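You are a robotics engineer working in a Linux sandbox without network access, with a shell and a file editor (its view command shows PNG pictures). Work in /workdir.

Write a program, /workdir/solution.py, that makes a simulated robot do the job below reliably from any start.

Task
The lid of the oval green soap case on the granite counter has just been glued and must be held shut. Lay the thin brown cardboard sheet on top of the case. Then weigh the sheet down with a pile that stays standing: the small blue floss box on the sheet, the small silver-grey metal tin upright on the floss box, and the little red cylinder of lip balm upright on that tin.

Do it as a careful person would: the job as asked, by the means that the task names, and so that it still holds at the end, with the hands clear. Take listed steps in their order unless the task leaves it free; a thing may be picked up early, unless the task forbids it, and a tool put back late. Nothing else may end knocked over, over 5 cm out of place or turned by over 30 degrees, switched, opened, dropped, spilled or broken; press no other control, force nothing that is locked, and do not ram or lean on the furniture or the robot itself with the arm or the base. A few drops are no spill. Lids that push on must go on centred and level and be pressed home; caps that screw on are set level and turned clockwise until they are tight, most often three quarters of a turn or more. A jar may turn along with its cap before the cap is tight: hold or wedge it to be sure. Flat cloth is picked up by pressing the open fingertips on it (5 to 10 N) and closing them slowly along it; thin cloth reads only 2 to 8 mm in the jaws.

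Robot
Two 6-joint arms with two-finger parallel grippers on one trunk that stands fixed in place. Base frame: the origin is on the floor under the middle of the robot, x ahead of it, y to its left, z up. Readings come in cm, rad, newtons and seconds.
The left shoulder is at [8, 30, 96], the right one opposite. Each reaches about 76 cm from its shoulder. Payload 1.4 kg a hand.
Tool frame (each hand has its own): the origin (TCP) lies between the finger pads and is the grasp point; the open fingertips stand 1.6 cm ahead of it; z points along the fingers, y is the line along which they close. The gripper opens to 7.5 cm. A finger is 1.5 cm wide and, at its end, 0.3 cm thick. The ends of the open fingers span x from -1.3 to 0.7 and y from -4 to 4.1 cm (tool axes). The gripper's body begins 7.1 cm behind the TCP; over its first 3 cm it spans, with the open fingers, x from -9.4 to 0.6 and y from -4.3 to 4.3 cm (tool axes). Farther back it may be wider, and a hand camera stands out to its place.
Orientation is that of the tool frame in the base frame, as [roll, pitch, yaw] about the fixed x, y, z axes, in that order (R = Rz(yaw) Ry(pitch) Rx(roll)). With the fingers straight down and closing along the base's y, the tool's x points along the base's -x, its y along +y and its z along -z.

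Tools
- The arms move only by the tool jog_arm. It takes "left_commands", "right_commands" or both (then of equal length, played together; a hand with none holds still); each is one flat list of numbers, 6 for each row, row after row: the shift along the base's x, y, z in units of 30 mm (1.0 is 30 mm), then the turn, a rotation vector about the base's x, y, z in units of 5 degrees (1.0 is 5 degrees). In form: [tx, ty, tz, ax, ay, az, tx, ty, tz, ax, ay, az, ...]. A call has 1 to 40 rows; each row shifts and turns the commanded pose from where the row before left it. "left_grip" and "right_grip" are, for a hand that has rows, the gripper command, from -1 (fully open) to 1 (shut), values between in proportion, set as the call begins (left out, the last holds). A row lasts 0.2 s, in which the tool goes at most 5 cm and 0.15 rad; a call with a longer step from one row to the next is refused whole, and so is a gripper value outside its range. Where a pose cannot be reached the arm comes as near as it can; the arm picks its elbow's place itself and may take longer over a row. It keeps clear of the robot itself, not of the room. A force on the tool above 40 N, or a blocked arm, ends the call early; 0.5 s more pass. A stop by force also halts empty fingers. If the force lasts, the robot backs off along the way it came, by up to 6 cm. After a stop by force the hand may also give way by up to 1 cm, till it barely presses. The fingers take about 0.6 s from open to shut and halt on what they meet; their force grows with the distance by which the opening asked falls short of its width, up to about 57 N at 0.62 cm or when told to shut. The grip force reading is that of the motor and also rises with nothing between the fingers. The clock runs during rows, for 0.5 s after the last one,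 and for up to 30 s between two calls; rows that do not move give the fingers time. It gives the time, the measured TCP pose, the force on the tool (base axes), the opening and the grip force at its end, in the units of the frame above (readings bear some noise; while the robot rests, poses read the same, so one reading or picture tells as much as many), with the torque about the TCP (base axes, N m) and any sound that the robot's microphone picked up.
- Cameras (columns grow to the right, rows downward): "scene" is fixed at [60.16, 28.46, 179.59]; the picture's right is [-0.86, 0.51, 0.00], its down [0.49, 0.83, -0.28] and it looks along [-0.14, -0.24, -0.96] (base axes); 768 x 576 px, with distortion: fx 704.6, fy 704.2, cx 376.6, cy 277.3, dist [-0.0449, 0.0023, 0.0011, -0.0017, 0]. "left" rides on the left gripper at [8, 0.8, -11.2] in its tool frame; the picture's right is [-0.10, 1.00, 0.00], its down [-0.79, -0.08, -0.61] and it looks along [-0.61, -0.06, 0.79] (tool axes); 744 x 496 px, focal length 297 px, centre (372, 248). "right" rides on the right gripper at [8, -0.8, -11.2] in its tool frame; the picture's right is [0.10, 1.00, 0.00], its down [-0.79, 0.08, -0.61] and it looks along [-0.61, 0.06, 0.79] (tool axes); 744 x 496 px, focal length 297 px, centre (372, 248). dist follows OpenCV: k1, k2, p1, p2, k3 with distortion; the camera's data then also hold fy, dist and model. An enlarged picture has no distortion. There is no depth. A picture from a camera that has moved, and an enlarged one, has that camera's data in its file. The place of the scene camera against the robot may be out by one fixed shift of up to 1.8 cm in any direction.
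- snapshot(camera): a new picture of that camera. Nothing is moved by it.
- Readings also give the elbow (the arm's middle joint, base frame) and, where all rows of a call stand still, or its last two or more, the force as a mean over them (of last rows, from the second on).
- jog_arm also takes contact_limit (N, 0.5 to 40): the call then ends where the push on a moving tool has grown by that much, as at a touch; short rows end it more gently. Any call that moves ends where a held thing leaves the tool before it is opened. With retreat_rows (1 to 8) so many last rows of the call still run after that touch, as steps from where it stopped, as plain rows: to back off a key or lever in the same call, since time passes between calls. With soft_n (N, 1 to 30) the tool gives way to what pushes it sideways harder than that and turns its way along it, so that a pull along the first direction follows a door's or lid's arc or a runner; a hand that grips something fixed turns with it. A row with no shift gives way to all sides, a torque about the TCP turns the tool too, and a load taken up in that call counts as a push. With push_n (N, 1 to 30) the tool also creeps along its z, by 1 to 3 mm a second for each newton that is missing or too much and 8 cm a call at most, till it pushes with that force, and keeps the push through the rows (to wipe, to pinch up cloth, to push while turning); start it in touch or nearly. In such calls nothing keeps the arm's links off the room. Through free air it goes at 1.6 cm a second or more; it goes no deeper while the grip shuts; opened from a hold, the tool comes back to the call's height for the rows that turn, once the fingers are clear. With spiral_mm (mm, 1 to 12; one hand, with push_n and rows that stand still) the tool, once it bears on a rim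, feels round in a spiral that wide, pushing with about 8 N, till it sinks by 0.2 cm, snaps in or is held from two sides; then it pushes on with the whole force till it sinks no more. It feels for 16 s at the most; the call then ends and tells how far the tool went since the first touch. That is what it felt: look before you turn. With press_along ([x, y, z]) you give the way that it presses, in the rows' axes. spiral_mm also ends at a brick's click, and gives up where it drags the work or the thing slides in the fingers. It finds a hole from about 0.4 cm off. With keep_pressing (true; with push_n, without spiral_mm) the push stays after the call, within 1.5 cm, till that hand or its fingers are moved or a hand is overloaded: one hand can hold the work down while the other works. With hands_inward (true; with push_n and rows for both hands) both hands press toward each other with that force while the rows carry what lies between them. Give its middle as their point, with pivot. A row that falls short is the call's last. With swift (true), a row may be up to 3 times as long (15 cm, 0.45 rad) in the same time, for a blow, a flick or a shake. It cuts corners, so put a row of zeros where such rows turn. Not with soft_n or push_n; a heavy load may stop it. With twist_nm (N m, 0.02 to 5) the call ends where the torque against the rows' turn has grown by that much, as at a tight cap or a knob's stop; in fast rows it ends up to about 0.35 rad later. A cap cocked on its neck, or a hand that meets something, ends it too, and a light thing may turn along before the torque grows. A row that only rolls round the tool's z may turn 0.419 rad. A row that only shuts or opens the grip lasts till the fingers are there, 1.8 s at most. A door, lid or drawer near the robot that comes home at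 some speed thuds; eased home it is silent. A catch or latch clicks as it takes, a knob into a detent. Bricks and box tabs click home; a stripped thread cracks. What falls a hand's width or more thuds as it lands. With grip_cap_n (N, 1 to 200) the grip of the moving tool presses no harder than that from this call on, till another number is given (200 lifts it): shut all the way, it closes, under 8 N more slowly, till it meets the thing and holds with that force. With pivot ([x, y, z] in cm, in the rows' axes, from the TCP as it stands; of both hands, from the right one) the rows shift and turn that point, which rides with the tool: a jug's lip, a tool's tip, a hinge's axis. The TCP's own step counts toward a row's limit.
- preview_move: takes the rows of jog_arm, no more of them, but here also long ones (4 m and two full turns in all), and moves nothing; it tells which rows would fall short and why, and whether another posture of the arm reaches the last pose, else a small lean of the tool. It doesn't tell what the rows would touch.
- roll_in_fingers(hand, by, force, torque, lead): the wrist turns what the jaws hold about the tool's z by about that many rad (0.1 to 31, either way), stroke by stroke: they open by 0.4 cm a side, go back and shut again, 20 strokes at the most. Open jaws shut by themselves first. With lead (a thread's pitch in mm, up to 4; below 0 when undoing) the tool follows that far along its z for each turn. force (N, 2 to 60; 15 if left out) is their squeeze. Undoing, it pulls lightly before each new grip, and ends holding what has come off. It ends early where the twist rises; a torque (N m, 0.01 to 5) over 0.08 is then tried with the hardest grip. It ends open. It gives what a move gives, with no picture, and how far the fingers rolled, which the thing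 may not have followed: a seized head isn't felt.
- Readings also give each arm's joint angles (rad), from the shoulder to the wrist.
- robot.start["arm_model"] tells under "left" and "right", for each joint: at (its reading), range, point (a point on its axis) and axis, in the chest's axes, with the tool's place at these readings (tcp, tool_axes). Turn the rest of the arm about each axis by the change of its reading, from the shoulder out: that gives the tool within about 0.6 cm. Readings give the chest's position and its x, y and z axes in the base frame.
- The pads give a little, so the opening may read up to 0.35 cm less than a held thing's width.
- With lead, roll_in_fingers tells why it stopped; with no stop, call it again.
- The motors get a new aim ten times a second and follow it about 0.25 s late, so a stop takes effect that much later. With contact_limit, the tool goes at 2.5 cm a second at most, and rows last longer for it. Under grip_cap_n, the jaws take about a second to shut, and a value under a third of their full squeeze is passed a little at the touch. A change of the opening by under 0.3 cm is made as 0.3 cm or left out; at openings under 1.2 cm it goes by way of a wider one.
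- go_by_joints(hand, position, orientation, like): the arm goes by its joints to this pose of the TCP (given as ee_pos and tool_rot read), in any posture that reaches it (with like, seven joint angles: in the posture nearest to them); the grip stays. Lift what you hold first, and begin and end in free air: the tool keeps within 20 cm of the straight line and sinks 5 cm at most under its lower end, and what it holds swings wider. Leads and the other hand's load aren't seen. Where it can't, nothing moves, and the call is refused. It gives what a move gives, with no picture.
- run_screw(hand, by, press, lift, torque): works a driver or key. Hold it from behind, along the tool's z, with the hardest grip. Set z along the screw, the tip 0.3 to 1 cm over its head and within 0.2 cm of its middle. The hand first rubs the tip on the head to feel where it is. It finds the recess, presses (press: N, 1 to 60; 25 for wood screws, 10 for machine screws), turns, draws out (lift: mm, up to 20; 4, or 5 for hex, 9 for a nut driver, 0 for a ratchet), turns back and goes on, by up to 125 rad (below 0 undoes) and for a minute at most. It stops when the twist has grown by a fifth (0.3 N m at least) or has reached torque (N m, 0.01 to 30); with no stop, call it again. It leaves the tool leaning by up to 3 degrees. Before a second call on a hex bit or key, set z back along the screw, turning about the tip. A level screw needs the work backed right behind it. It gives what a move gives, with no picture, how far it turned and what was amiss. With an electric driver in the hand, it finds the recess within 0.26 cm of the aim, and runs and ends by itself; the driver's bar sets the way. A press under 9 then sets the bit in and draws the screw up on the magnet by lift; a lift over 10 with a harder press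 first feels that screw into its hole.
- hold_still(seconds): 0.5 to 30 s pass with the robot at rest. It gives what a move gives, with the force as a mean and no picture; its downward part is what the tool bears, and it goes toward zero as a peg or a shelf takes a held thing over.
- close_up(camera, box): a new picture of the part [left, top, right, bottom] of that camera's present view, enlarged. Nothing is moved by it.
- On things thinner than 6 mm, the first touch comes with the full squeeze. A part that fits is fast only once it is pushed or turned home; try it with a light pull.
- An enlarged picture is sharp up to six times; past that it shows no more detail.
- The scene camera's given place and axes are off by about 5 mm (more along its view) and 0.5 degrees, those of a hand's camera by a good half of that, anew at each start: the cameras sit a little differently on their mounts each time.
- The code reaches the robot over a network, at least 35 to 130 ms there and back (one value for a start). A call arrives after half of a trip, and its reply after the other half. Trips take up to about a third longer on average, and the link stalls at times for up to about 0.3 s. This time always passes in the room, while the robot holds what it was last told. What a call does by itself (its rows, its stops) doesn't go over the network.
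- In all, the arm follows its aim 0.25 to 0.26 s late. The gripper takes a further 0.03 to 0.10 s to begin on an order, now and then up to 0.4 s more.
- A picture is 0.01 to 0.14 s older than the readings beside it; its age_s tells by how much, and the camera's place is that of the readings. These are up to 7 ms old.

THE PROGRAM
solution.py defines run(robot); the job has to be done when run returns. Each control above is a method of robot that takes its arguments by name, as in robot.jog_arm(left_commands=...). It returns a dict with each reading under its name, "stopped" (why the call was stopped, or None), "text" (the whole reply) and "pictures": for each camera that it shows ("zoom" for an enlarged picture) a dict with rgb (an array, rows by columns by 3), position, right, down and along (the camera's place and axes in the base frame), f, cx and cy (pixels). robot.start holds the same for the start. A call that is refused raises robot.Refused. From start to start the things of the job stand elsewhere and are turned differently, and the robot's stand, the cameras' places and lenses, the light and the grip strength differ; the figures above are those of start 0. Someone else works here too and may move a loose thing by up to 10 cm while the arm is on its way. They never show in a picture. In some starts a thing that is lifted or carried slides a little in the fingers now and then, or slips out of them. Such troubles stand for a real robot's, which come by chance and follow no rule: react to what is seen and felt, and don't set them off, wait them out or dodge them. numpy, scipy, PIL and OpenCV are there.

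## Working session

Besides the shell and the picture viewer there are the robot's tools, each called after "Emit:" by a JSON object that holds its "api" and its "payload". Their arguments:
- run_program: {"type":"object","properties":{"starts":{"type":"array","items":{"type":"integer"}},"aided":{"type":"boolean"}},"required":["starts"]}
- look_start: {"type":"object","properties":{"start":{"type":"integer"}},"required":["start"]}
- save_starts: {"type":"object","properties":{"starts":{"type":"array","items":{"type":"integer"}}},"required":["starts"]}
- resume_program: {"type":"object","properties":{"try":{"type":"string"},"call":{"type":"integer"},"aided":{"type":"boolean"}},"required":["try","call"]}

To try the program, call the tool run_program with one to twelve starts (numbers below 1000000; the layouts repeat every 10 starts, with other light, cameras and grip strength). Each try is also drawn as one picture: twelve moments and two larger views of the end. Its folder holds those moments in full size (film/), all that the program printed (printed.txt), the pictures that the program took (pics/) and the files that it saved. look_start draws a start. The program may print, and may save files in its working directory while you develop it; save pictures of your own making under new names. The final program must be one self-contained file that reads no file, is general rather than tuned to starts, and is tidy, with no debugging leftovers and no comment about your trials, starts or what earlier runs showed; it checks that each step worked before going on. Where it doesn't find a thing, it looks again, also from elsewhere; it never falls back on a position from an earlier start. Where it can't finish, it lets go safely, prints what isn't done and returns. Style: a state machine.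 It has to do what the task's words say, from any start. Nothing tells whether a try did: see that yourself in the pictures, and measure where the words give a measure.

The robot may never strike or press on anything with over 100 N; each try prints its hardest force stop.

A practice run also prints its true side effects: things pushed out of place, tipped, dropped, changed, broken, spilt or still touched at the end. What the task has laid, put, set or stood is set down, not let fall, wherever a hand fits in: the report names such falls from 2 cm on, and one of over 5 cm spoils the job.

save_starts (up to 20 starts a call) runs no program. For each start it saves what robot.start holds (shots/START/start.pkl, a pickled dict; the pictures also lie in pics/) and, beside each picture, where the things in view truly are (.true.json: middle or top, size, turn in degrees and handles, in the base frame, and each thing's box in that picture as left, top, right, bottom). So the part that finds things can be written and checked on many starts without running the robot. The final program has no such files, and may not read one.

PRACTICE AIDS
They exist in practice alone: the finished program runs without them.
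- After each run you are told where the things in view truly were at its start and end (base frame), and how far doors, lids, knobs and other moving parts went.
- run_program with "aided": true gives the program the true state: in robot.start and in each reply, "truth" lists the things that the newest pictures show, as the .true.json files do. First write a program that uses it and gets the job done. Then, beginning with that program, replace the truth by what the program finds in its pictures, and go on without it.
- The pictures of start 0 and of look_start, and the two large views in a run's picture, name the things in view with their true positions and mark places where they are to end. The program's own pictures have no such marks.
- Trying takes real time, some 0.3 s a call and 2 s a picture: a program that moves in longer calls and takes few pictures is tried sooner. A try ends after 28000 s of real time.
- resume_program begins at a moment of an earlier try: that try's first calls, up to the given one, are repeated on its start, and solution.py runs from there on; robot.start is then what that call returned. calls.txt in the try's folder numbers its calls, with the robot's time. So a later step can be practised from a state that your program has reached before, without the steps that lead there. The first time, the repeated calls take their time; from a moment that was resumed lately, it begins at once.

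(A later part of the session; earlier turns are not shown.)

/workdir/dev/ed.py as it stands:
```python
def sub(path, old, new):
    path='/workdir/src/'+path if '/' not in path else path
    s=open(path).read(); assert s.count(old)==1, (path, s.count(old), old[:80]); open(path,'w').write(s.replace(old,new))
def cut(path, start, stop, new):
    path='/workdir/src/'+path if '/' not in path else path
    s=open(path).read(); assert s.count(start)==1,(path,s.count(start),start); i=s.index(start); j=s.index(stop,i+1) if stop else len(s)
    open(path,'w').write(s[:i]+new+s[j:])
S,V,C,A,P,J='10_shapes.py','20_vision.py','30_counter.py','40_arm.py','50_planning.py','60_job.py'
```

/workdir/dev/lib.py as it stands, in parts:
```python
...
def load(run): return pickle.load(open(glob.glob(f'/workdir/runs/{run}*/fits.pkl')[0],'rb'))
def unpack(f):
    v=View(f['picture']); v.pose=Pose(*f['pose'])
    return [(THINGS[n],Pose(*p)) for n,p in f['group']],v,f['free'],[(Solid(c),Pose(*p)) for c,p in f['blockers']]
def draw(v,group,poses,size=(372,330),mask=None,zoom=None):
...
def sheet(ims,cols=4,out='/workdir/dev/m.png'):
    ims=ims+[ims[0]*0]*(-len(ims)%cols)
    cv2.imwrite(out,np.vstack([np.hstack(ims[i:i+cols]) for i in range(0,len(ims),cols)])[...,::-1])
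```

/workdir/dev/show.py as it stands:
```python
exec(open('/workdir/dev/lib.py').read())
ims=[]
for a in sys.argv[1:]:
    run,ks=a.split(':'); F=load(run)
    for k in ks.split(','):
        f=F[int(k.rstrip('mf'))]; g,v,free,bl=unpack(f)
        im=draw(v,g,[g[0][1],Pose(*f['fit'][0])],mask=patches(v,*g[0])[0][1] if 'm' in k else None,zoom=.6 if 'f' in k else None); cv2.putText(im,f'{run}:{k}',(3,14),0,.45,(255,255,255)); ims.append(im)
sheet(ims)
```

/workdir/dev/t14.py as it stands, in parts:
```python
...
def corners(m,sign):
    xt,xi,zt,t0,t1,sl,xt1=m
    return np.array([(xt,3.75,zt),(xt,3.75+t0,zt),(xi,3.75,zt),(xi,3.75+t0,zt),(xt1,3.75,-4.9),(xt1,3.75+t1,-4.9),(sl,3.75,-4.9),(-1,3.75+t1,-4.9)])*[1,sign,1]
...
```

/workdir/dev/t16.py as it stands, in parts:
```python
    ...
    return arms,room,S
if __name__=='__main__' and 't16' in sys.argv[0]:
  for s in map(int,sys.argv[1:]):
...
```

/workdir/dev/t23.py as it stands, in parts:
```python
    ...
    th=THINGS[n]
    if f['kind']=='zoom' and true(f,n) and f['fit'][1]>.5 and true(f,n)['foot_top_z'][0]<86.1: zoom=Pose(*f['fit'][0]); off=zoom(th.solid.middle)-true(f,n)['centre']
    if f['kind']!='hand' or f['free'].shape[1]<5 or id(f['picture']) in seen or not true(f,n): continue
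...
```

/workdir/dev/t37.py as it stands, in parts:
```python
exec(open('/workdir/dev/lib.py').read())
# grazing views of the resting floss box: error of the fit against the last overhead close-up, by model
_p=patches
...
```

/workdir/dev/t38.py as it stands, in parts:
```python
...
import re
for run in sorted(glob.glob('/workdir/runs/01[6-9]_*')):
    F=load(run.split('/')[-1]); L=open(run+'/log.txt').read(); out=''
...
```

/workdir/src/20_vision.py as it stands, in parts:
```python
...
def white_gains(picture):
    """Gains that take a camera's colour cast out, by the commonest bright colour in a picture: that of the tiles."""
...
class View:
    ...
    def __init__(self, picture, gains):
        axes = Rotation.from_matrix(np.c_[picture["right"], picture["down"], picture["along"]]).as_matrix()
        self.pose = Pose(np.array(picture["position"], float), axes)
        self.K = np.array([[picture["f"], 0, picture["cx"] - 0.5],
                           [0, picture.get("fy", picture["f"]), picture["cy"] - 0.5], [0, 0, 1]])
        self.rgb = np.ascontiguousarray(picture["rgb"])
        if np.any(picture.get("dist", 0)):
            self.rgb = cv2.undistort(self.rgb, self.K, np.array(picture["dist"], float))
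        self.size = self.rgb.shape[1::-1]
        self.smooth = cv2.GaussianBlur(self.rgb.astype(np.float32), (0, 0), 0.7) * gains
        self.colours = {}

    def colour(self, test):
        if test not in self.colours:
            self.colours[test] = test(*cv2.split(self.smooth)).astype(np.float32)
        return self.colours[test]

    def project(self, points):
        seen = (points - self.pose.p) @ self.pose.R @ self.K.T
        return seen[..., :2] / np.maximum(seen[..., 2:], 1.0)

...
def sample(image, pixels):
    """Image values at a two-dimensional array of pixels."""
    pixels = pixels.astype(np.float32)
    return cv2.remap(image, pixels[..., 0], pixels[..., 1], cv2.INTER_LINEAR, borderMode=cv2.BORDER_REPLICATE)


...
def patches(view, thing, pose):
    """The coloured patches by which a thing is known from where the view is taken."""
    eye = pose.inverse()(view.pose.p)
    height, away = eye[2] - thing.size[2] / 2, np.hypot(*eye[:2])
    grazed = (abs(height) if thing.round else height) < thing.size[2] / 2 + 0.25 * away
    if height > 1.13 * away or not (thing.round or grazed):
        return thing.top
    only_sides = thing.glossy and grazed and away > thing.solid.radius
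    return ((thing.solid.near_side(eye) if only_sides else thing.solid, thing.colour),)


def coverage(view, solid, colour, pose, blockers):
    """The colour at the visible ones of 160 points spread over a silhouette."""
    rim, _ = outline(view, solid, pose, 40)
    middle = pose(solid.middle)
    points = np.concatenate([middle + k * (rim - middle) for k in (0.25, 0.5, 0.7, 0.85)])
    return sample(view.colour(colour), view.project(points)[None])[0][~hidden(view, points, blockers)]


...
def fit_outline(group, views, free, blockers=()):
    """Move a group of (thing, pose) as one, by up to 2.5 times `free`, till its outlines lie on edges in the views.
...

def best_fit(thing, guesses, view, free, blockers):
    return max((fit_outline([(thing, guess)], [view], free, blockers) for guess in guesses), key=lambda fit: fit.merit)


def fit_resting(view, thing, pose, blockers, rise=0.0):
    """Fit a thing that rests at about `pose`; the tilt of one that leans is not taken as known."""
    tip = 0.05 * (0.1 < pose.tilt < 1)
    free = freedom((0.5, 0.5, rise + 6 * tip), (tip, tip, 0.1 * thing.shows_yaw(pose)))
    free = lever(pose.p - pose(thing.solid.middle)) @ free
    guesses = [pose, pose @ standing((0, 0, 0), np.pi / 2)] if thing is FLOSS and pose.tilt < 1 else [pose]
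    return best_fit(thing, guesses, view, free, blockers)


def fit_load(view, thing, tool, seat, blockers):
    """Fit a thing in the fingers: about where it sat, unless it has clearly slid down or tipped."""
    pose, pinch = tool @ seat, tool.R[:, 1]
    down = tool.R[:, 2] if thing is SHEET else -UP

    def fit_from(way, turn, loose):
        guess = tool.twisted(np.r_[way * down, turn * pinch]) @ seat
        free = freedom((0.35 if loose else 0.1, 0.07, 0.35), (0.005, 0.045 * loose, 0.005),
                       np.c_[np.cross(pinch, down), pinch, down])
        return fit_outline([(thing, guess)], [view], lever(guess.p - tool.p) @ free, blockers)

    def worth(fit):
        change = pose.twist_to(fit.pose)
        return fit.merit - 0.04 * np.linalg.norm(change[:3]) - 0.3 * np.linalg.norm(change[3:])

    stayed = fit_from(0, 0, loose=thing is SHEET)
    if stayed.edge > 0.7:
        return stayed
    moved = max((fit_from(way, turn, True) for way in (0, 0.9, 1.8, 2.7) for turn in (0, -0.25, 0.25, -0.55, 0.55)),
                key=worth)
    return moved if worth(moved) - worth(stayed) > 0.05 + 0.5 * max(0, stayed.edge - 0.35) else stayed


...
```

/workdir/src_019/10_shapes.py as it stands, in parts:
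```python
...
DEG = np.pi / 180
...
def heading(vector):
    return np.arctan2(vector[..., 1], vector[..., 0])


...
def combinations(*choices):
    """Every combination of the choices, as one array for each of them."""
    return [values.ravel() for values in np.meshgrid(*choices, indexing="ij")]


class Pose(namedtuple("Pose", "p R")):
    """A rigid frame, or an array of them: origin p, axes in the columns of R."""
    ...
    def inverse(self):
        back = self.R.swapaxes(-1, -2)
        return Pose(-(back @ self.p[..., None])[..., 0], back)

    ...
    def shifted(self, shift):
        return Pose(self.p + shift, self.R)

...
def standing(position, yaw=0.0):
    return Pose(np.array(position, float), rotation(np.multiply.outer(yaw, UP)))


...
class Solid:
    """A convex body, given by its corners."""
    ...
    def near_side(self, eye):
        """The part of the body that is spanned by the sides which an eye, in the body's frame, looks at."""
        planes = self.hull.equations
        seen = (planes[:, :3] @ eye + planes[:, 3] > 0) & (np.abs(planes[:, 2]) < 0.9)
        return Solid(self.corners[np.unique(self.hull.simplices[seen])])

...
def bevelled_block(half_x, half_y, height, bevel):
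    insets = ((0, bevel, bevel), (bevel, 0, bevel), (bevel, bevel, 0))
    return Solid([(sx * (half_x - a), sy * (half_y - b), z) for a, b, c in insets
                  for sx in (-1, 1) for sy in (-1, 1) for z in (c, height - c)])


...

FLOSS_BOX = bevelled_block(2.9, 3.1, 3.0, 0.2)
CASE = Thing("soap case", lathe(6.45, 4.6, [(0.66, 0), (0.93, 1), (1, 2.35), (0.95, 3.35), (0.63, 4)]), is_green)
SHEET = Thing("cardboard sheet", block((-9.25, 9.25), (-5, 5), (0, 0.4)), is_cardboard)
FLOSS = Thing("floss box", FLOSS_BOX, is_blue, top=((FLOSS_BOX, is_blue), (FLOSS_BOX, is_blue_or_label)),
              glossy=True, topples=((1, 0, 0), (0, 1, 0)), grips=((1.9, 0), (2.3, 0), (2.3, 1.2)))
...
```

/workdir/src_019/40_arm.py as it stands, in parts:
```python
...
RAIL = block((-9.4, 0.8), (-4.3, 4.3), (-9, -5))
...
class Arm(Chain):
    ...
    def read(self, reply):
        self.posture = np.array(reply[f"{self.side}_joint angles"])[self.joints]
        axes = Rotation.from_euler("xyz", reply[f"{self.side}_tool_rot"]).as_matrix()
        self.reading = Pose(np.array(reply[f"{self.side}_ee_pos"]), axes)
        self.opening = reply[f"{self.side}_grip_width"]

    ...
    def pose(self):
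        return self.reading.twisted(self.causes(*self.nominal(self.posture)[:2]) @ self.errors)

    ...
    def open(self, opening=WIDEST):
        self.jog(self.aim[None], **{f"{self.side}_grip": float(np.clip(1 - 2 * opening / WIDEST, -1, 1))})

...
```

```bash
cd /workdir && R="016_start200:floss 016_start201:floss 016_start202:floss 016_start204:floss 016_start205:floss 016_start206:floss 016_start207:floss 016_start208:floss 016_start209:floss 017_start203:floss 018_start213:floss" && python3 dev/t23.py $R > /tmp/before.txt; python3 - <<'EOF'
exec(open('dev/ed.py').read())
cut(V, "    grazed = (abs(height) if", "def coverage", '''    shown = thing.top if height > 1.13 * away or not thing.round else ((thing.solid, thing.colour),)
    grazed = (abs(height) if thing.round else height) < thing.size[2] / 2 + 0.25 * away
    if thing.glossy and grazed and away > 1.5 * thing.solid.radius:
        return [(solid.near_side(eye), colour) for solid, colour in shown]
    return shown


''')
sub(S, '''FLOSS_BOX = bevelled_block(2.9, 3.1, 3.0, 0.2)
''', '''FLOSS_BOX = bevelled_block(2.9, 3.1, 3.0, 0.2)
BELOW_LABEL = Solid(FLOSS_BOX.corners[FLOSS_BOX.corners[:, 2] < 2.9])
''')
sub(S, "top=((FLOSS_BOX, is_blue), (FLOSS_BOX, is_blue_or_label))", "top=((BELOW_LABEL, is_blue), (FLOSS_BOX, is_blue_or_label))")
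EOF
python3 dev/t23.py $R > /tmp/after.txt; echo BEFORE; cut -c1-200 /tmp/before.txt; echo AFTER; cut -c1-200 /tmp/after.txt; sed -n 1,40p dev/t8.py
```

```text
BEFORE
016_start200:floss #228 .4 .2 0/1|.4 .0 0/0|.3 .1 0/1|.3 .1 0/1|.1 .3 1/6|.1 .4 1/6|.1 .5 1/6|.1 .5 1/6|.2 .3 1/6|.1 .2 1/6|.2 .2 1/5|.0 .3 1/6|
016_start201:floss #347 .1 .3 0/0|.1 .4 5/5|.1 .5 12/12|.1 .5 15/15|.1 .6 14/14|.1 .7 12/12|.1 .7 5/5|.2 .7 0/0|.2 .7 0/0|.2 .7 0/0|.1 .6 0/0|
016_start202:floss #317 .1 .3 0/1|.2 .3 0/1|.1 .5 0/1|.1 .6 0/0|.1 .6 0/1|.2 .6 1/0|.2 .6 1/0|.2 .6 0/0|.1 .6 0/1|
016_start204:floss #328 .1 .4 0/1|.0 .5 1/1|.1 .4 2/3|.1 .4 2/3|.1 .4 0/1|.2 .3 1/0|.2 .3 1/0|.2 .4 1/0|.1 .3 0/0|
016_start205:floss #219 .1 .1 0/1|.1 .2 1/1|-.0 .3 1/2|-.1 .3 1/6|-.1 .3 0/7|.0 .4 1/7|.0 .3 1/7|.1 .3 0/7|.0 .3 0/7|
016_start206:floss #337 .1 .2 0/0|-.0 .2 0/0|.1 .2 0/1|.1 .2 0/0|.1 .2 0/0|.1 .2 0/0|.1 .2 0/0|.1 .2 0/0|
016_start207:floss #331 .0 .1 0/0|.1 .2 1/1|.1 .2 1/2|.1 .2 1/1|.1 .2 1/1|.2 .2 0/0|.2 .2 0/0|.2 .2 0/0|.0 .3 1/0|
016_start208:floss #199 .1 .1 0/1|.1 .1 0/1|.1 .2 1/2|.1 .2 1/2|.2 .3 1/0|.2 .3 1/0|.2 .3 1/0|.1 .3 1/0|
016_start209:floss #224 .2 .5 0/1|.3 .6 0/1|.2 .6 0/1|.3 .7 0/1|.3 .7 0/0|.2 .8 0/0 e.49|.2 .7 6/7|.1 .6 18/18 e.54|.0 .6 18/18 e.53|-.0 .6 17/17 e.55|.0 .5 16/16|-.0 .6 16/16|
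017_start203:floss #222 -.1 .4 3/0|-.2 .2 5/1|-.1 .2 5/2|-.1 .3 6/2|-.2 .4 4/2|-.1 .6 4/2|-.1 .7 4/2|-.1 .7 4/3|-.1 .8 3/3|-.2 .7 4/2|
018_start213:floss #220 .0 .2 0/1|
   #285 .1 .3 0/0|.1 .2 1/1|.1 .1 2/2|.2 .2 2/2|.3 .4 1/1|.2 .4 1/0|.2 .5 1/0|.2 .6 0/0|.2 .4 0/0|
AFTER
016_start200:floss #228 .4 .4 0/1|.4 .1 0/0 e.47|.3 .1 0/1 e.42|.4 .1 0/1 e.43|.1 .3 1/6|.1 .4 1/6|.1 .4 1/6 e.50|.1 .4 1/6 e.51|.2 .3 1/6|.1 .2 1/6|.3 .2 1/5|.1 .3 1/6|
016_start201:floss #347 .1 .3 0/0|.1 .4 5/5|.1 .5 12/12|.1 .5 15/15|.1 .6 14/14|.1 .7 12/12|.2 .7 4/5|.2 .7 0/0|.2 .7 0/0|.2 .7 1/0|.1 .6 0/0|
016_start202:floss #317 .1 .3 0/1|.2 .4 0/1|.1 .5 0/1|.2 .6 0/0|.2 .6 0/1|.2 .6 1/0|.2 .6 1/0|.2 .6 0/0|.1 .6 0/1|
016_start204:floss #328 .1 .4 0/1|.0 .4 1/1|.1 .4 2/3|.1 .4 2/3|.1 .4 0/1|.2 .3 1/0|.2 .3 1/0|.2 .4 1/0|.1 .3 0/0|
016_start205:floss #219 .1 .1 0/1|.1 .2 1/1|-.0 .3 2/2|.2 .3 8/6|.2 .3 9/7|.3 .4 9/7|.3 .3 9/7|.4 .2 9/7|.3 .3 9/7|
016_start206:floss #337 .1 .2 0/0|-.0 .2 0/0|.1 .2 0/1|.1 .2 0/0|.1 .2 0/0|.1 .2 0/0|.1 .2 0/0|.1 .2 0/0|
016_start207:floss #331 .0 .1 0/0|.1 .3 1/1|.1 .2 1/2|.1 .2 1/1|.1 .2 1/1|.1 .3 1/0|.1 .3 1/0|.1 .2 0/0|.0 .4 1/0|
016_start208:floss #199 .1 .1 0/1|.1 .1 0/1|.1 .2 1/2|.1 .2 1/2|.2 .3 1/0|.2 .3 1/0|.2 .3 1/0|.1 .3 1/0|
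016_start209:floss #224 .1 .6 3/1|.2 .6 1/1|.3 .5 0/1|.3 .7 1/1|.2 .7 0/0 e.40|.5 .7 5/0|.9 .6 3/7|.6 .7 8/18|.6 .6 8/18|.5 .6 7/17|.6 .6 6/16|.6 .7 6/16|
017_start203:floss #222 .1 .1 0/0|.0 .1 1/1|.1 .2 2/2|.1 .2 2/2|.0 .2 1/2|.1 .2 0/2|.0 .3 0/2|.1 .2 0/3|.1 .4 0/3|-.0 .4 0/2|
018_start213:floss #220 .1 .2 0/1|
   #285 .1 .2 0/0|.1 .3 1/1|.1 .5 2/2|.2 .4 2/2|.3 .6 1/1|.2 .6 1/0|.2 .6 1/0|.2 .7 0/0|.2 .4 0/0|
exec(open('/workdir/dev/lib.py').read())
N={'soap case':'soap box','tin':'small tin'}
for s in map(int,sys.argv[1:]):
    d=pickle.load(open(f'shots/{s}/start.pkl','rb')); T={t['name']:t for t in json.load(open(f'shots/{s}/pics/000_scene.true.json'))['things']}
    v=View(d['pictures']['scene']); S_=T['cardboard sheet']['centre']
    room=Room(Counter([v],86,(28,-25),(100,70)))
    line=f'{s}:'; t0=time.time(); e0=None
    for th in (SHEET,CASE,FLOSS,TIN,BALM):
        t=T[N.get(th.name,th.name)]
        fits=search(v,th,room.spots(th),room.solids())
        if not fits: line+='| NONE'; continue
        f=fits[0]; e=f.pose.p[:2]-t['centre'][:2]; room.poses[th]=f.pose
        if e0 is None: e0=e
        if np.hypot(*(e-e0))>1 or f.pose.tilt>.1 or not f.good or f.pose.p[2]>86.1: line+=f" | {th.name} {e-e0} z{f.pose.p[2]:.1f} tilt{f.pose.tilt:.1f} e{f.edge:.2f} c{f.colour:.2f} rank {[k for k,g in enumerate(fits) if g.pose.tilt<.1 and np.hypot(*(g.pose.p[:2]-t['centre'][:2]-e0))<1]}"
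    print(line,round(time.time()-t0,1),end='; ' if '|' not in line else '\n')
```

```bash
cd /workdir && python3 dev/t23.py 016_start209:floss >/dev/null; python3 -c "
from PIL import Image; i=Image.open('dev/m.png'); print(i.size); i.crop((0,0,1488,660)).save('dev/m.png')"
```

```text
(1488, 660)
```

View /workdir/dev/m.png

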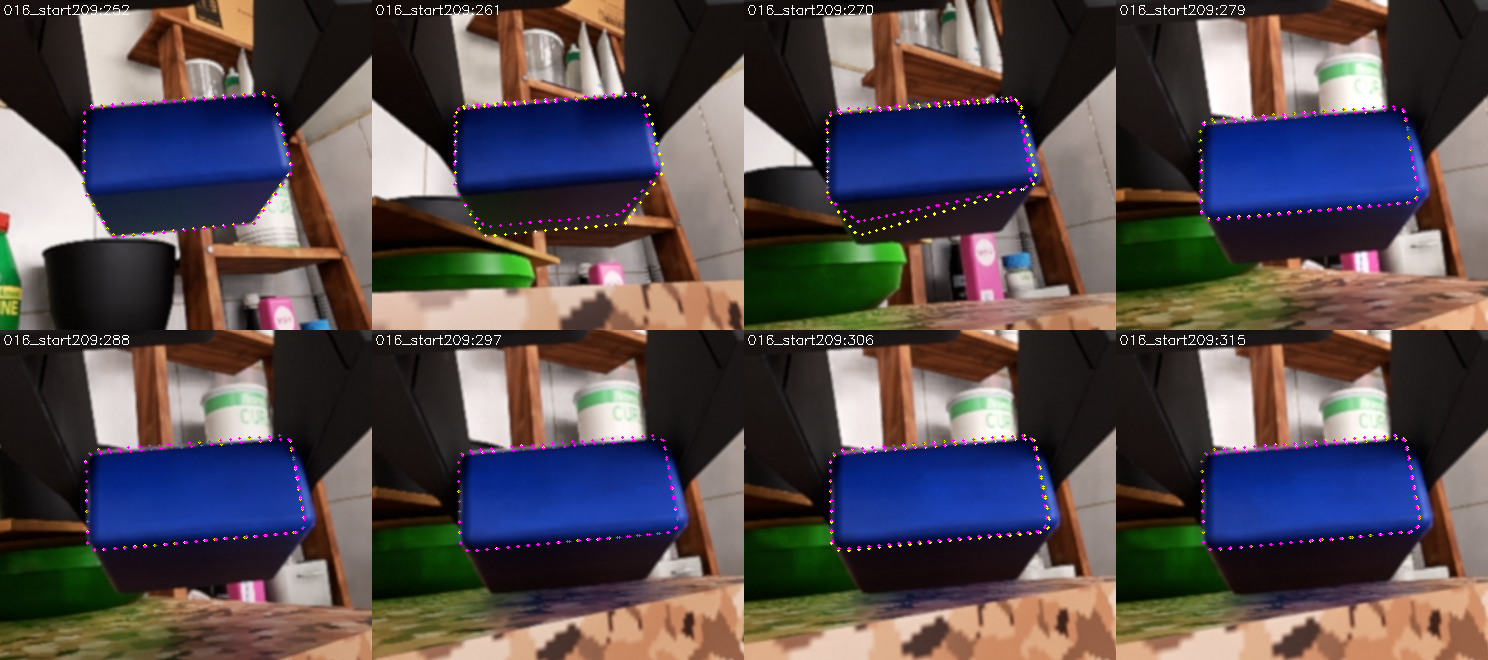

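```bash
cd /workdir && cat > dev/t39.py <<'EOF'
exec(open('/workdir/dev/lib.py').read())
# floss tracker by outline model, on aided runs
def true(f,n):
    for t in f['truth'] or []:
        if t['name']==n: return t
def clip(e): return np.r_[e[:2],np.clip(e[2],0,3)]
B,W=BELOW_LABEL,FLOSS_BOX
VAR={'A':lambda e:[(W.near_side(e),is_blue)],
     'C':lambda e:[(B.near_side(clip(e)),is_blue),(W.near_side(clip(e)),is_blue_or_label)],
     'D':lambda e:[(B.near_side(clip(e)),is_blue),(W,is_blue_or_label)],
     'E':lambda e:[(B.near_side(clip(e)),is_blue),(W.near_side(clip(e)),is_blue)],
     'G':lambda e:[(B.near_side(clip(e)),is_blue),(W,is_blue)]}
_p=patches
def variant(fn):
    def patches(view,thing,pose):
        out=_p(view,thing,pose)
        return fn(pose.inverse()(view.pose.p)) if thing is FLOSS and out is not FLOSS.top else out
    return patches
if __name__=='__main__':
  for run in sorted(glob.glob('/workdir/runs/01[2-8]_*'))[int(sys.argv[1])::2]:
    F=load(run.split('/')[-1]); frames=[]; seen=set(); th=FLOSS; G=None
    fing=[f for f in F if f['group'][0][0]=='finger']
    for k,f in enumerate(F):
        if f['group'][0][0]!='floss box' or not true(f,'floss box'): continue
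        t=true(f,'floss box')
        if f['kind']=='zoom' and f['fit'][1]>.6 and t['foot_top_z'][0]<86.1: off=Pose(*f['fit'][0])(th.solid.middle)-t['centre']
        if f['kind']!='hand' or f['free'].shape[1]<5 or id(f['picture']) in seen: continue
        seen.add(id(f['picture']))
        if 'gains' not in f['picture'] and fing:
            if f['state']=='grasp' or G is None: G=white_gains(fing[0 if f['picture']['position'][1]>15 else -1]['picture'])
            f['picture']['gains']=G
        g,v,free,bl=unpack(f); tool=[p for so,p in bl if so.corners.shape==RAIL.corners.shape and np.allclose(so.corners,RAIL.corners)]
        if tool and (frames or f['state']=='grasp'): frames.append((f['state'],g,v,bl,tool[0],t['tilt'],np.array(t['centre'])+off))
    if not frames: continue
    line=run[-12:].replace('start','').lstrip('/s')+' n%2d'%len(frames[:16])
    for name,fn in VAR.items():
        patches=variant(fn); errs=[]
        for state,g,v,bl,tool,tilt,tc in frames[:16]:
            if state=='grasp':
                P=standing((0,0,0),heading(g[0][1].R[:,0])); seat=tool.inverse()@P.shifted(tc-P(th.solid.middle)); seat=seat.shifted((0,-seat(th.solid.middle)[1],0))
            fit=fit_load(v,th,tool,seat,bl)
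            if fit.good: seat=tool.inverse()@fit.pose
            p=tool@seat; e=p(th.solid.middle)-tc; errs.append((abs(e[2]),abs(np.degrees(p.tilt)-tilt),fit.edge))
        e=np.array(errs); line+=f" |{name} {e[:,0].max():.1f} {e[:,1].mean():.1f}/{e[:,1].max():2.0f} e{e[:,2].min():.2f}"
    print(line.replace('0.','.'),flush=True)
EOF
(python3 dev/t39.py 0 >/tmp/a.txt 2>&1 & python3 dev/t39.py 1 > /tmp/b.txt 2>&1; wait); sort /tmp/a.txt /tmp/b.txt
```

```text
Still running in the background as job /tmp/bash_jobs.1000/3e52ad864d23 (pid 8465).
```

```bash
cat /tmp/bash_jobs.1000/3e52ad864d23/stdout
```

```text
012_3 n16 |A .3 .9/ 2 e.63 |C .3 .6/ 2 e.68 |D .3 .6/ 2 e.55 |E .3 .5/ 2 e.65 |G .3 .5/ 2 e.54
012_8 n 5 |A .2 1.5/ 2 e.64 |C .1 1.6/ 2 e.68 |D .1 1.6/ 2 e.65 |E .1 1.6/ 2 e.66 |G .1 1.6/ 2 e.63
013_0 n12 |A .5 .6/ 1 e.71 |C .5 .7/ 1 e.53 |D .5 .7/ 1 e.53 |E .5 .6/ 1 e.57 |G .5 .6/ 1 e.57
013_2 n 9 |A .1 1.8/ 3 e.57 |C .1 1.8/ 3 e.63 |D .1 1.8/ 3 e.63 |E .1 1.8/ 3 e.61 |G .1 1.8/ 3 e.61
013_3 n11 |A .3 3.3/ 6 e.59 |C .3 1.3/ 3 e.57 |D .3 1.3/ 3 e.54 |E 1.0 11.7/23 e.53 |G .3 1.3/ 3 e.56
013_8 n 8 |A .1 .8/ 2 e.60 |C .1 .8/ 2 e.66 |D .1 .8/ 2 e.66 |E .1 .8/ 2 e.56 |G .1 .8/ 2 e.56
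014_101 n12 |A .2 .9/ 2 e.65 |C .3 2.0/10 e.52 |D .2 1.5/ 8 e.57 |E .3 2.0/10 e.53 |G .3 2.0/ 9 e.51
014_104 n11 |A 1.8 11.7/17 e.21 |C 1.2 31.8/34 e.50 |D 1.1 36.0/38 e.39 |E 1.1 34.8/37 e.45 |G 1.0 37.4/39 e.34
014_106 n10 |A .3 .5/ 1 e.71 |C .4 2.0/ 4 e.63 |D .3 .6/ 1 e.64 |E .4 2.1/ 4 e.65 |G .3 .8/ 1 e.65
014_107 n10 |A .9 .7/ 1 e.74 |C .9 .7/ 1 e.72 |D .9 .7/ 1 e.73 |E .9 .7/ 1 e.70 |G .9 .7/ 1 e.72
015_105 n 9 |A .2 2.8/ 6 e.64 |C .4 2.0/ 4 e.68 |D .3 .5/ 1 e.71 |E .2 2.7/ 6 e.61 |G .3 .7/ 1 e.65
015_109 n15 |A .3 .5/ 1 e.40 |C .3 1.4/ 3 e.23 |D .3 .8/ 3 e.24 |E .3 4.2/25 e.47 |G .3 .4/ 1 e.40
015_3 n11 |A .4 .4/ 1 e.69 |C .4 .4/ 1 e.68 |D .6 2.4/ 4 e.68 |E .4 .4/ 1 e.57 |G .4 .9/ 2 e.50
016_200 n12 |A .4 3.7/ 5 e.72 |C .4 1.9/ 4 e.47 |D .5 3.6/ 5 e.50 |E .4 3.6/ 5 e.61 |G .4 3.6/ 5 e.59
016_201 n11 |A .2 .2/ 0 e.78 |C .2 .3/ 1 e.72 |D .2 .3/ 1 e.76 |E .2 .3/ 1 e.78 |G .2 .2/ 1 e.75
016_202 n 9 |A .2 .7/ 1 e.64 |C .2 .7/ 1 e.69 |D .2 .7/ 1 e.69 |E .2 .7/ 1 e.67 |G .2 .7/ 1 e.67
016_204 n 9 |A .2 .6/ 1 e.91 |C .2 .6/ 1 e.74 |D .2 .6/ 1 e.74 |E .2 .6/ 1 e.76 |G .2 .6/ 1 e.76
016_205 n 9 |A .1 4.5/ 7 e.59 |C .4 1.7/ 3 e.72 |D .4 .5/ 1 e.78 |E .4 1.2/ 2 e.71 |G .4 1.8/ 4 e.62
016_206 n 8 |A .1 .3/ 1 e.71 |C .1 .4/ 1 e.65 |D .1 .4/ 1 e.65 |E .1 .4/ 1 e.60 |G .1 .4/ 1 e.59
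016_207 n 9 |A .2 .4/ 1 e.69 |C .2 .5/ 1 e.65 |D .1 .4/ 1 e.78 |E .1 .5/ 1 e.74 |G .1 .4/ 1 e.77
016_208 n 8 |A .2 .8/ 1 e.71 |C .2 .8/ 1 e.68 |D .2 .9/ 1 e.75 |E .2 .9/ 1 e.73 |G .2 .8/ 1 e.72
016_209 n16 |A .8 1.3/ 6 e.53 |C .3 4.1/ 9 e.56 |D .5 2.3/ 3 e.55 |E .5 2.4/ 4 e.63 |G .4 1.0/ 3 e.61
017_203 n10 |A .2 2.5/ 4 e.66 |C .1 1.2/ 3 e.57 |D .1 1.2/ 3 e.61 |E .1 1.2/ 3 e.65 |G .2 1.2/ 3 e.61
017_210 n 9 |A .3 .6/ 1 e.84 |C .4 .6/ 1 e.53 |D .4 .6/ 1 e.53 |E .3 .6/ 1 e.57 |G .3 .6/ 1 e.57
017_214 n10 |A .3 .3/ 1 e.77 |C .3 .4/ 1 e.79 |D .3 .4/ 1 e.79 |E .2 .4/ 1 e.74 |G .2 .4/ 1 e.73
018_210 n11 |A .2 .7/ 1 e.70 |C .2 .4/ 1 e.55 |D .3 .8/ 1 e.54 |E .2 .8/ 1 e.61 |G .3 .8/ 1 e.61
018_213 n10 |A .3 .4/ 1 e.58 |C .3 .4/ 1 e.67 |D .3 .4/ 1 e.67 |E .3 .4/ 1 e.62 |G .3 .4/ 1 e.62
018_215 n 9 |A .2 .6/ 1 e.73 |C .2 .6/ 1 e.73 |D .1 .6/ 1 e.76 |E .2 .6/ 1 e.73 |G .2 .6/ 1 e.75
```

```bash
cd /workdir && cat > dev/t40.py <<'EOF'
import sys; name=sys.argv[2]
src=open('/workdir/dev/t39.py').read().split("if __name__")[0]; exec(src)
patches=variant(VAR[name]); F=load(sys.argv[1]); seen=set(); ims=[]; th=FLOSS; fing=[f for f in F if f['group'][0][0]=='finger']; G=white_gains(fing[0]['picture']); seat=None
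for k,f in enumerate(F):
    if f['group'][0][0]!='floss box' or not true(f,'floss box'): continue
    t=true(f,'floss box')
    if f['kind']=='zoom' and f['fit'][1]>.6 and t['foot_top_z'][0]<86.1: off=Pose(*f['fit'][0])(th.solid.middle)-t['centre']
    if f['kind']!='hand' or f['free'].shape[1]<5 or id(f['picture']) in seen: continue
    seen.add(id(f['picture'])); f['picture'].setdefault('gains',G); g,v,free,bl=unpack(f); tool=[p for so,p in bl if so.corners.shape==RAIL.corners.shape and np.allclose(so.corners,RAIL.corners)][0]; tc=np.array(t['centre'])+off
    if f['state']=='grasp':
        P=standing((0,0,0),heading(g[0][1].R[:,0])); seat=tool.inverse()@P.shifted(tc-P(th.solid.middle)); seat=seat.shifted((0,-seat(th.solid.middle)[1],0))
    before=tool@seat; fit=fit_load(v,th,tool,seat,bl)
    if fit.good: seat=tool.inverse()@fit.pose
    print(k,f['state'],(fit.pose(th.solid.middle)-tc).round(1),'tilt %.0f/%s e%.2f'%(np.degrees(fit.pose.tilt),t['tilt'],fit.edge))
    im=draw(v,g,[before,fit.pose]); cv2.putText(im,f'{k}',(3,14),0,.45,(255,255,255)); ims.append(im)
    if len(ims)==8: break
sheet(ims)
EOF
python3 dev/t40.py 014_start104 D
```

```text
Traceback (most recent call last):
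  File "/workdir/dev/t40.py", line 9, in <module>
    seen.add(id(f['picture'])); f['picture'].setdefault('gains',G); g,v,free,bl=unpack(f); tool=[p for so,p in bl if so.corners.shape==RAIL.corners.shape and np.allclose(so.corners,RAIL.corners)][0]; tc=np.array(t['centre'])+off
                                                                                                                                                                                                                                 ^^^
NameError: name 'off' is not defined
```

View /workdir/dev/m.png

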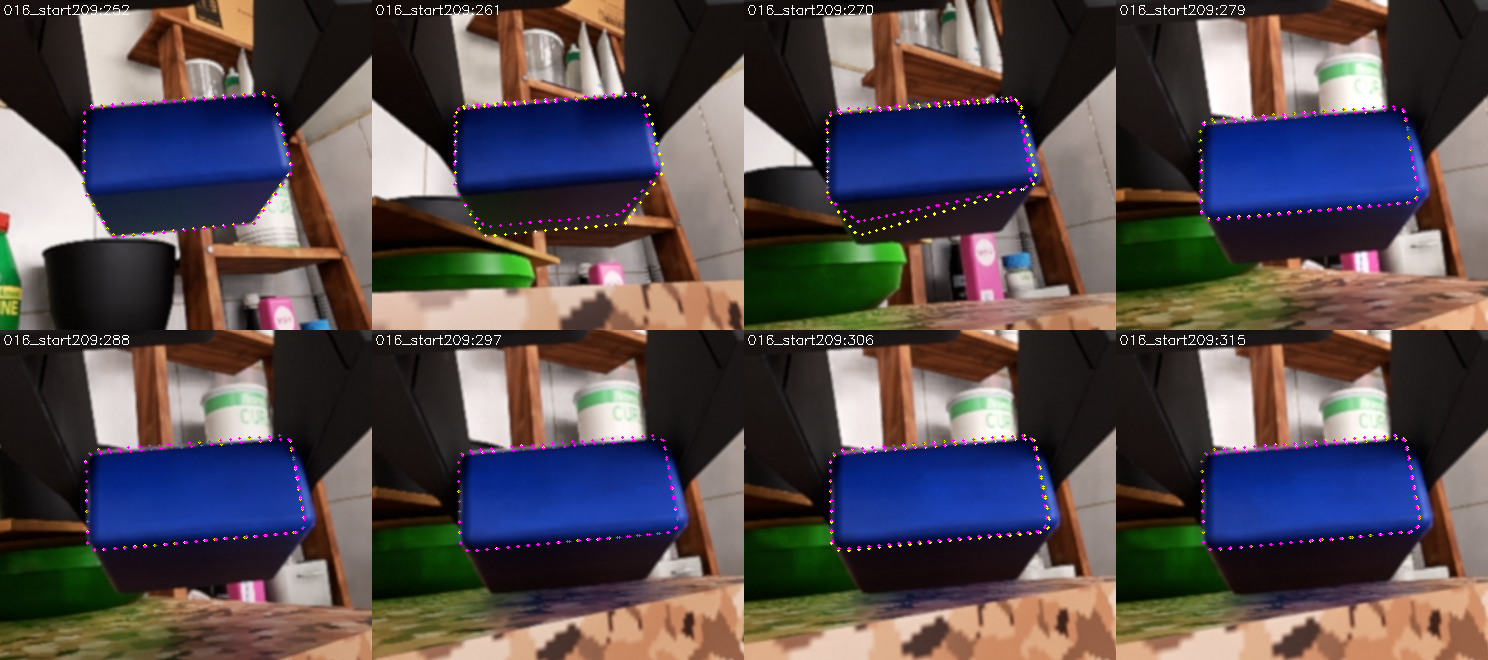

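```bash
cd /workdir && sed -i "s/f\['fit'\]\[1\]>.6 and/f['fit'][1]>.5 and/" dev/t40.py && for v in A D G; do echo $v; python3 dev/t40.py 014_start104 $v | tr '\n' ';' | sed 's/  */ /g'; echo; done
```

```text
A

D

G
Traceback (most recent call last):
  File "/workdir/dev/t40.py", line 9, in <module>
    seen.add(id(f['picture'])); f['picture'].setdefault('gains',G); g,v,free,bl=unpack(f); tool=[p for so,p in bl if so.corners.shape==RAIL.corners.shape and np.allclose(so.corners,RAIL.corners)][0]; tc=np.array(t['centre'])+off
                                                                                                                                                                                                                                 ^^^
NameError: name 'off' is not defined
Traceback (most recent call last):
  File "/workdir/dev/t40.py", line 9, in <module>
    seen.add(id(f['picture'])); f['picture'].setdefault('gains',G); g,v,free,bl=unpack(f); tool=[p for so,p in bl if so.corners.shape==RAIL.corners.shape and np.allclose(so.corners,RAIL.corners)][0]; tc=np.array(t['centre'])+off
                                                                                                                                                                                                                                 ^^^
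NameError: name 'off' is not defined
Traceback (most recent call last):
  File "/workdir/dev/t40.py", line 9, in <module>
    seen.add(id(f['picture'])); f['picture'].setdefault('gains',G); g,v,free,bl=unpack(f); tool=[p for so,p in bl if so.corners.shape==RAIL.corners.shape and np.allclose(so.corners,RAIL.corners)][0]; tc=np.array(t['centre'])+off
                                                                                                                                                                                                                                 ^^^
NameError: name 'off' is not defined
```

```bash
cd /workdir && grep -n "floss" runs/014_start104/log.txt | head -24 | sed 's/  */ /g' | cut -c1-150; grep -n "load#" runs/014_start104/log.txt | sed -n '8,24p' | sed 's/  */ /g' | cut -c1-150
```

```text
16: fit#34 zoom floss boxx1 d[0.02 0.03 0. ] r[0. 0. 1.2] e0.38 c0.72 v1.00 BAD
17: fit#35 zoom floss boxx1 d[-0.12 0.29 0. ] r[0. 0. 0.8] e0.45 c0.74 v1.00
18: fit#36 zoom floss boxx1 d[0.02 0.02 0. ] r[0. 0. 0.9] e0.38 c0.72 v1.00 BAD
19: fit#37 zoom floss boxx1 d[-0.13 0.3 0. ] r[0. 0. 0.4] e0.45 c0.74 v1.00
20: fit#38 zoom floss boxx1 d[0.18 0.31 0. ] r[ 0. 0. -4.2] e0.34 c0.48 v1.00 BAD
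21: fit#39 zoom floss boxx1 d[0.03 0.08 0. ] r[-0. 0. -3.9] e0.36 c0.51 v1.00 BAD
39: fit#56 zoom floss boxx1 d[ 0. -0. 0.] r[ 0. 0. -0.] e0.45 c0.74 v1.00
40: fit#57 zoom floss boxx1 d[ 0.15 -0.26 0. ] r[0. 0. 0.3] e0.38 c0.72 v1.00 BAD
103: fit#187 zoom floss boxx1 d[ 0. -0. 0.] r[ 0. 0. -0.] e0.45 c0.74 v1.00
104: fit#188 zoom floss boxx1 d[ 0.14 -0.27 0. ] r[0. 0. 0.4] e0.40 c0.72 v1.00
107: floss box left merit -0.80 yaw -14 pitch 55 spot [64.07 9.02 91.03] grip [0. 0. 2.3]
111: fit#191 hand floss boxx1 d[ 0.9 -0.57 -0.57] r[ 0. 0. -0.6] e0.69 c0.85 v1.00
117: fit#202 hand floss boxx1 d[ 0.31 -0.15 0.14] r[0. 0. 1.4] e0.66 c0.96 v1.00
124: fit#213 hand floss boxx1 d[-0.26 0.19 0.35] r[0. 0. 1.2] e0.68 c1.00 v1.00
132: fit#224 hand floss boxx1 d[-0.32 0.15 0.1 ] r[0. 0. 0.6] e0.50 c1.00 v1.00
195: fit#331 zoom floss boxx1 d[-0.11 -0.11 0. ] r[ 0. 0. -2.] e0.46 c0.68 v1.00
196: fit#332 zoom floss boxx1 d[-0.05 -0.39 0. ] r[ 0. 0. -2.] e0.44 c0.70 v1.00
230: fit#402 hand floss boxx1 d[ 1.07 -0.84 -0.41] r[0. 0. 0.9] e0.76 c0.69 v0.92
234: fit#412 hand floss boxx1 d[ 0.9 -0.73 -0.28] r[0. 0. 0.7] e0.93 c0.70 v0.91
237: fit#422 hand floss boxx1 d[ 0.44 -0.45 -0.57] r[ 0. 0. -0.1] e0.62 c0.74 v0.69
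242: fit#432 hand floss boxx1 d[ 0.35 -0.24 -0.55] r[0. 0. 0.1] e0.75 c0.73 v0.65
247: fit#442 hand floss boxx1 d[ 0.34 -0.25 -0.56] r[0. 0. 0.1] e0.74 c0.73 v0.65
248: fit#448 hand floss boxx2 d[ 0.26 -0.21 -0.55] r[0. 0. 0.] e0.62 c0.72 v0.64
257: fit#453 hand floss boxx1 d[ 0.47 -0.5 -0.57] r[ 0. 0. -0.1] e0.81 c0.90 v0.78
89: load#165 t=128 at [64.8 -0. 93. ] d[ 0. -0.1 0. ] r0 e0.87 c1.00 tilt 3 w0.34 g18.4 true 3 [ 0.6 -0.3 0.9]
95: load#175 t=132 at [64.9 0. 91.5] d[ 0. -0.1 -0. ] r0 e0.93 c1.00 tilt 3 w0.34 g19.6 true 3 [ 0.6 -0.4 0.8]
139: load#234 t=171 at [52.4 45.7 90.6] d[-0.1 0.1 0. ] r1 e0.66 c1.00 tilt 1 w5.83 g16.0 true 0 [ 1.2 -0.2 0.7]
143: load#235 t=176 at [49.3 42.9 97.9] d[-0.1 0. -0. ] r0 e0.57 c1.00 tilt 2 w5.83 g16.0 true 1 [ 1.1 -0.4 0.6]
149: load#244 t=180 at [53.1 33.4 99.6] d[-0.1 0. -0. ] r0 e0.54 c1.00 tilt 2 w5.83 g15.9 true 1 [ 1.1 -0.4 0.6]
155: load#253 t=184 at [ 56.4 25. 100.5] d[-0.1 0.2 -0. ] r0 e0.67 c1.00 tilt 1 w5.83 g15.8 true 1 [ 0.8 -0.3 0.6]
159: load#262 t=187 at [61.4 16.9 99. ] d[-0.2 0.3 0. ] r1 e0.72 c1.00 tilt 2 w5.83 g16.0 true 1 [ 0.6 -0. 0.7]
163: load#271 t=190 at [63.3 12.2 97.9] d[ 0. 0. -0.] r0 e0.65 c1.00 tilt 0 w5.81 g15.9 true 1 [ 0.7 -0.1 0.7]
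166: load#280 t=193 at [64.4 8.6 96.6] d[ 0. -0. 0.] r0 e0.68 c1.00 tilt 0 w5.81 g16.2 true 1 [ 0.7 -0.1 0.6]
170: load#289 t=193 at [64.4 8.6 96.6] d[ 0. -0. -0.] r0 e0.69 c1.00 tilt 0 w5.81 g16.2 true 1 [ 0.7 -0.1 0.6]
175: load#299 t=197 at [64.5 8.3 95.2] d[-0. 0. 0.] r0 e0.70 c1.00 tilt 0 w5.81 g15.8 true 1 [ 0.7 -0. 0.7]
180: load#309 t=200 at [64.5 8.4 94.3] d[ 0. -0. 0.] r0 e0.75 c1.00 tilt 0 w5.81 g15.1 true 2 [ 0.7 -0.1 0.7]
186: load#319 t=202 at [64.5 8.6 93.4] d[-0. 0. -0.] r0 e0.72 c1.00 tilt 0 w5.81 g15.5 true 1 [0.7 0.1 0.7]
218: load#377 t=240 at [56.8 35.4 93.4] d[-0. -0.1 -0. ] r0 e0.68 c0.73 tilt 0 w4.72 g12.4 true 0 [ 0.6 -0.1 0.7]
222: load#378 t=244 at [ 57. 33.3 100.3] d[-0.1 -0. 0. ] r0 e0.76 c0.82 tilt 2 w4.72 g12.1 true 2 [ 0.6 -0.4 0.7]
224: load#388 t=247 at [ 56.8 26.7 100.9] d[-0. -0. -0.] r0 e0.67 c0.81 tilt 6 w4.72 g11.6 true 6 [ 0.5 -0.4 0.7]
228: load#398 t=252 at [ 58.2 20.6 102.4] d[-0. -0. -0.] r0 e0.72 c0.90 tilt 5 w4.72 g12.7 true 5 [ 0.5 -0.3 0.7]
```

```bash
cd /workdir && python3 dev/show.py 014_start104:35,35m,191,224
```

```text
(no output)
```

View /workdir/dev/m.png

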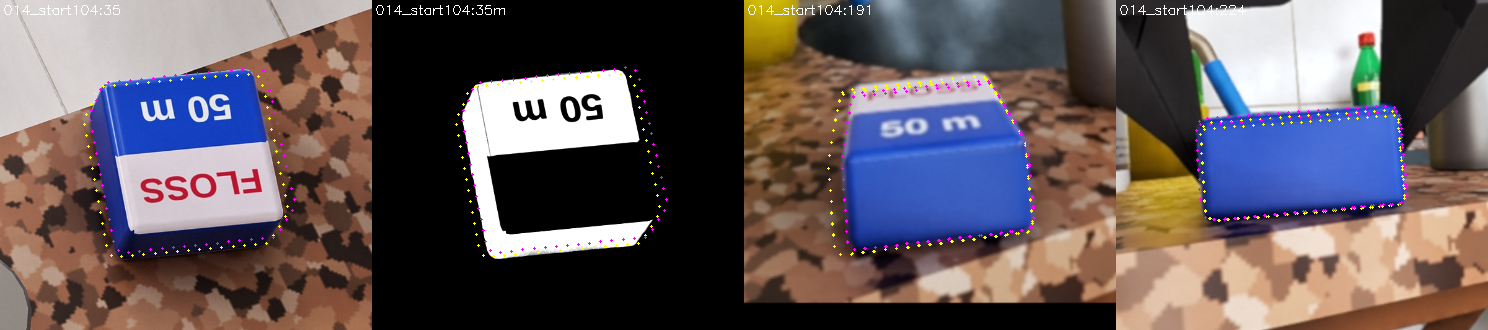

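```bash
cd /workdir && python3 - <<'EOF'
exec(open('dev/ed.py').read())
sub(V, "        return [(solid.near_side(eye), colour) for solid, colour in shown]\n", "        (solid, colour), *others = shown\n        return (solid.near_side(eye), colour), *others\n")
sub(S, """        planes = self.hull.equations
        seen =""", """        planes, heights = self.hull.equations, self.corners[:, 2]
        eye = np.r_[eye[:2], np.clip(eye[2], heights.min(), heights.max())]
        seen =""")
EOF
cat > dev/t37.py <<'EOF'
exec(open('/workdir/dev/lib.py').read())
# resting floss box: hand fits against the last overhead close-up; margin between the two ways round from above
rows=[]; mar=[]
for run in sorted(glob.glob('/workdir/runs/01[6-9]_*'))[int(sys.argv[1])::2]:
    F=load(run.split('/')[-1]); ref=None; n=0
    for k,f in enumerate(F):
        if f['group'][0][0]!='floss box': continue
        if f['kind']=='zoom' and F[k-1]['kind']=='zoom' and F[k-1]['group'][0][0]=='floss box':
            b=max(f,F[k-1],key=lambda f:f['fit'][1]); ref=Pose(*b['fit'][0]) if b['fit'][1]>.55 else None
            if ref and f['state']=='survey' and ref.tilt<.1 and n<4:
                n+=1; g,v,free,bl=unpack(f); a,c=(fit_outline([(FLOSS,ref@standing((0,0,0),y))],[v],free,bl) for y in (0,np.pi/2))
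                mar.append((abs(f['fit'][1]-F[k-1]['fit'][1]),a.merit-c.merit,a.edge))
        if ref is None or f['kind']!='hand' or f['state'] not in('grasp','reach') or f['free'].shape[1]!=4 or f['fit'][3]<.6 or f['fit'][1]<.4: continue
        g,v,free,bl=unpack(f)
        if np.linalg.norm(ref.p-v.pose.p)>24 or patches(v,FLOSS,ref) is FLOSS.top or np.linalg.norm(ref.p-g[0][1].p)>1.5: continue
        fit=fit_outline([(FLOSS,ref)],[v],free,bl); rows.append((np.linalg.norm(fit.pose.p-ref.p),fit.edge,fit.colour))
pickle.dump((rows,mar),open(f'/tmp/r{sys.argv[1]}.pkl','wb'))
EOF
(python3 dev/t37.py 0 & python3 dev/t37.py 1; wait); python3 -c "
import pickle,numpy as np
a,b=pickle.load(open('/tmp/r0.pkl','rb')),pickle.load(open('/tmp/r1.pkl','rb')); r=np.array(a[0]+b[0]); m=np.array(a[1]+b[1]); print(len(r),len(m))
print('err',np.percentile(r[:,0],[50,75,90,97,100]).round(2),'edge',np.percentile(r[:,1],[0,10,50,90]).round(2),'col',r[:,2].min().round(2))
for k in range(3): print(np.percentile(m[:,k],[0,3,10,25,50]).round(2))"
```

```text
78 95
err [0.19 0.23 0.3  0.54 0.72] edge [0.59 0.66 0.75 0.88] col 0.75
[0.04 0.06 0.13 0.28 0.41]
[0.03 0.04 0.14 0.29 0.42]
[0.6  0.61 0.74 0.8  0.9 ]
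```

```bash
cd /workdir && grep -n "best_fit" -r src dev/*.py | cut -c1-100; python3 - <<'EOF'
exec(open('dev/ed.py').read())
cut(V, "def best_fit(", "def fit_resting", '''def halved(view, pose):
    """How unlike the two halves of the floss box's top look: its label tells its length from its width."""
    xs, ys = combinations((-2.2, 0, 2.2), (0.6, 2.5))
    halves = np.array([np.c_[xs, side * ys, np.full(len(xs), FLOSS.size[2])] for side in (1, -1)])
    return np.ptp(sample(view.colour(is_blue), view.project(pose(halves))).mean(1))


''')
cut(V, "    guesses = [pose, pose @ standing((0, 0, 0), np.pi / 2)]", "def fit_load", '''    if thing is FLOSS and pose.tilt < 1:
        guesses = pose, pose @ standing((0, 0, 0), 90 * DEG)
        fits = [fit_outline([(thing, guess)], [view], free, blockers) for guess in guesses]
        return max(fits, key=lambda fit: fit.merit + 0.3 * halved(view, fit.pose))
    return fit_outline([(thing, pose)], [view], free, blockers)


''')
EOF
sed -i 's/a.merit-c.merit,a.edge/a.merit-c.merit+.3*(halved(v,a.pose)-halved(v,c.pose)),halved(v,a.pose)-halved(v,c.pose)/' dev/t37.py
(python3 dev/t37.py 0 & python3 dev/t37.py 1; wait); python3 -c "
import pickle,numpy as np
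a,b=pickle.load(open('/tmp/r0.pkl','rb')),pickle.load(open('/tmp/r1.pkl','rb')); r=np.array(a[0]+b[0]); m=np.array(a[1]+b[1]); print(len(r),len(m))
for k in range(3): print(np.percentile(m[:,k],[0,3,10,25,50]).round(2))"
(python3 dev/t8.py $(seq 0 17) > /tmp/a.txt 2>&1 & python3 dev/t8.py $(seq 18 30) 32 34 35 36 37 39 40 46 49 > /tmp/b.txt 2>&1; wait); cat /tmp/a.txt /tmp/b.txt | cut -c1-400
```

```text
src/20_vision.py:251:def best_fit(thing, guesses, view, free, blockers):
src/20_vision.py:261:    return best_fit(thing, guesses, view, free, blockers)
78 95
[0.04 0.06 0.13 0.28 0.41]
[-0.26  0.34  0.44  0.58  0.72]
[-1.    0.79  0.87  0.99  1.  ]
0: 4.0; 1: 5.1; 2: 5.7; 3: 4.3; 4: 4.3; 5: 4.8; 6: 5.1; 7: 5.4; 8: | floss box [ 0.26 -0.51] z88.9 tilt1.6 e0.37 c0.49 rank [] 3.8
9: 5.5; 10: 5.5; 11: 5.6; 12: 5.3; 13: | floss box [ 0.46 -0.4 ] z89.1 tilt1.6 e0.57 c0.71 rank [4] 5.8
14: 5.6; 15: | floss box [-0.15 -0.45] z89.1 tilt1.6 e0.67 c0.80 rank [4, 5] 5.1
16: | tin [ 6.14 16.19] z86.0 tilt0.0 e0.52 c0.87 rank [] 4.8
17: 5.0; 18: | floss box [31.45  7.18] z88.9 tilt1.6 e0.28 c0.69 rank [] 3.7
19: 4.5; 20: 5.4; 21: 5.2; 22: 4.9; 23: | floss box [2.24 0.76] z88.9 tilt1.6 e0.34 c0.50 rank [] 4.3
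24: 4.1; 25: 3.8; 26: | tin [11.54 15.99] z86.0 tilt0.0 e0.51 c0.87 rank [3] 4.6
27: | floss box [29.53  1.91] z89.1 tilt1.6 e0.54 c0.84 rank [5] 5.3
28: 3.8; 29: 5.6; 30: 6.3; 32: 5.3; 34: 4.9; 35: 4.6; 36: | tin [11.78 14.27] z86.0 tilt0.0 e0.58 c0.93 rank [1] 6.6
37: 5.2; 39: 4.0; 40: 2.8; 46: | tin [11.82 15.25] z86.0 tilt0.0 e0.66 c0.89 rank [4] 3.0
49: 2.7; 
```

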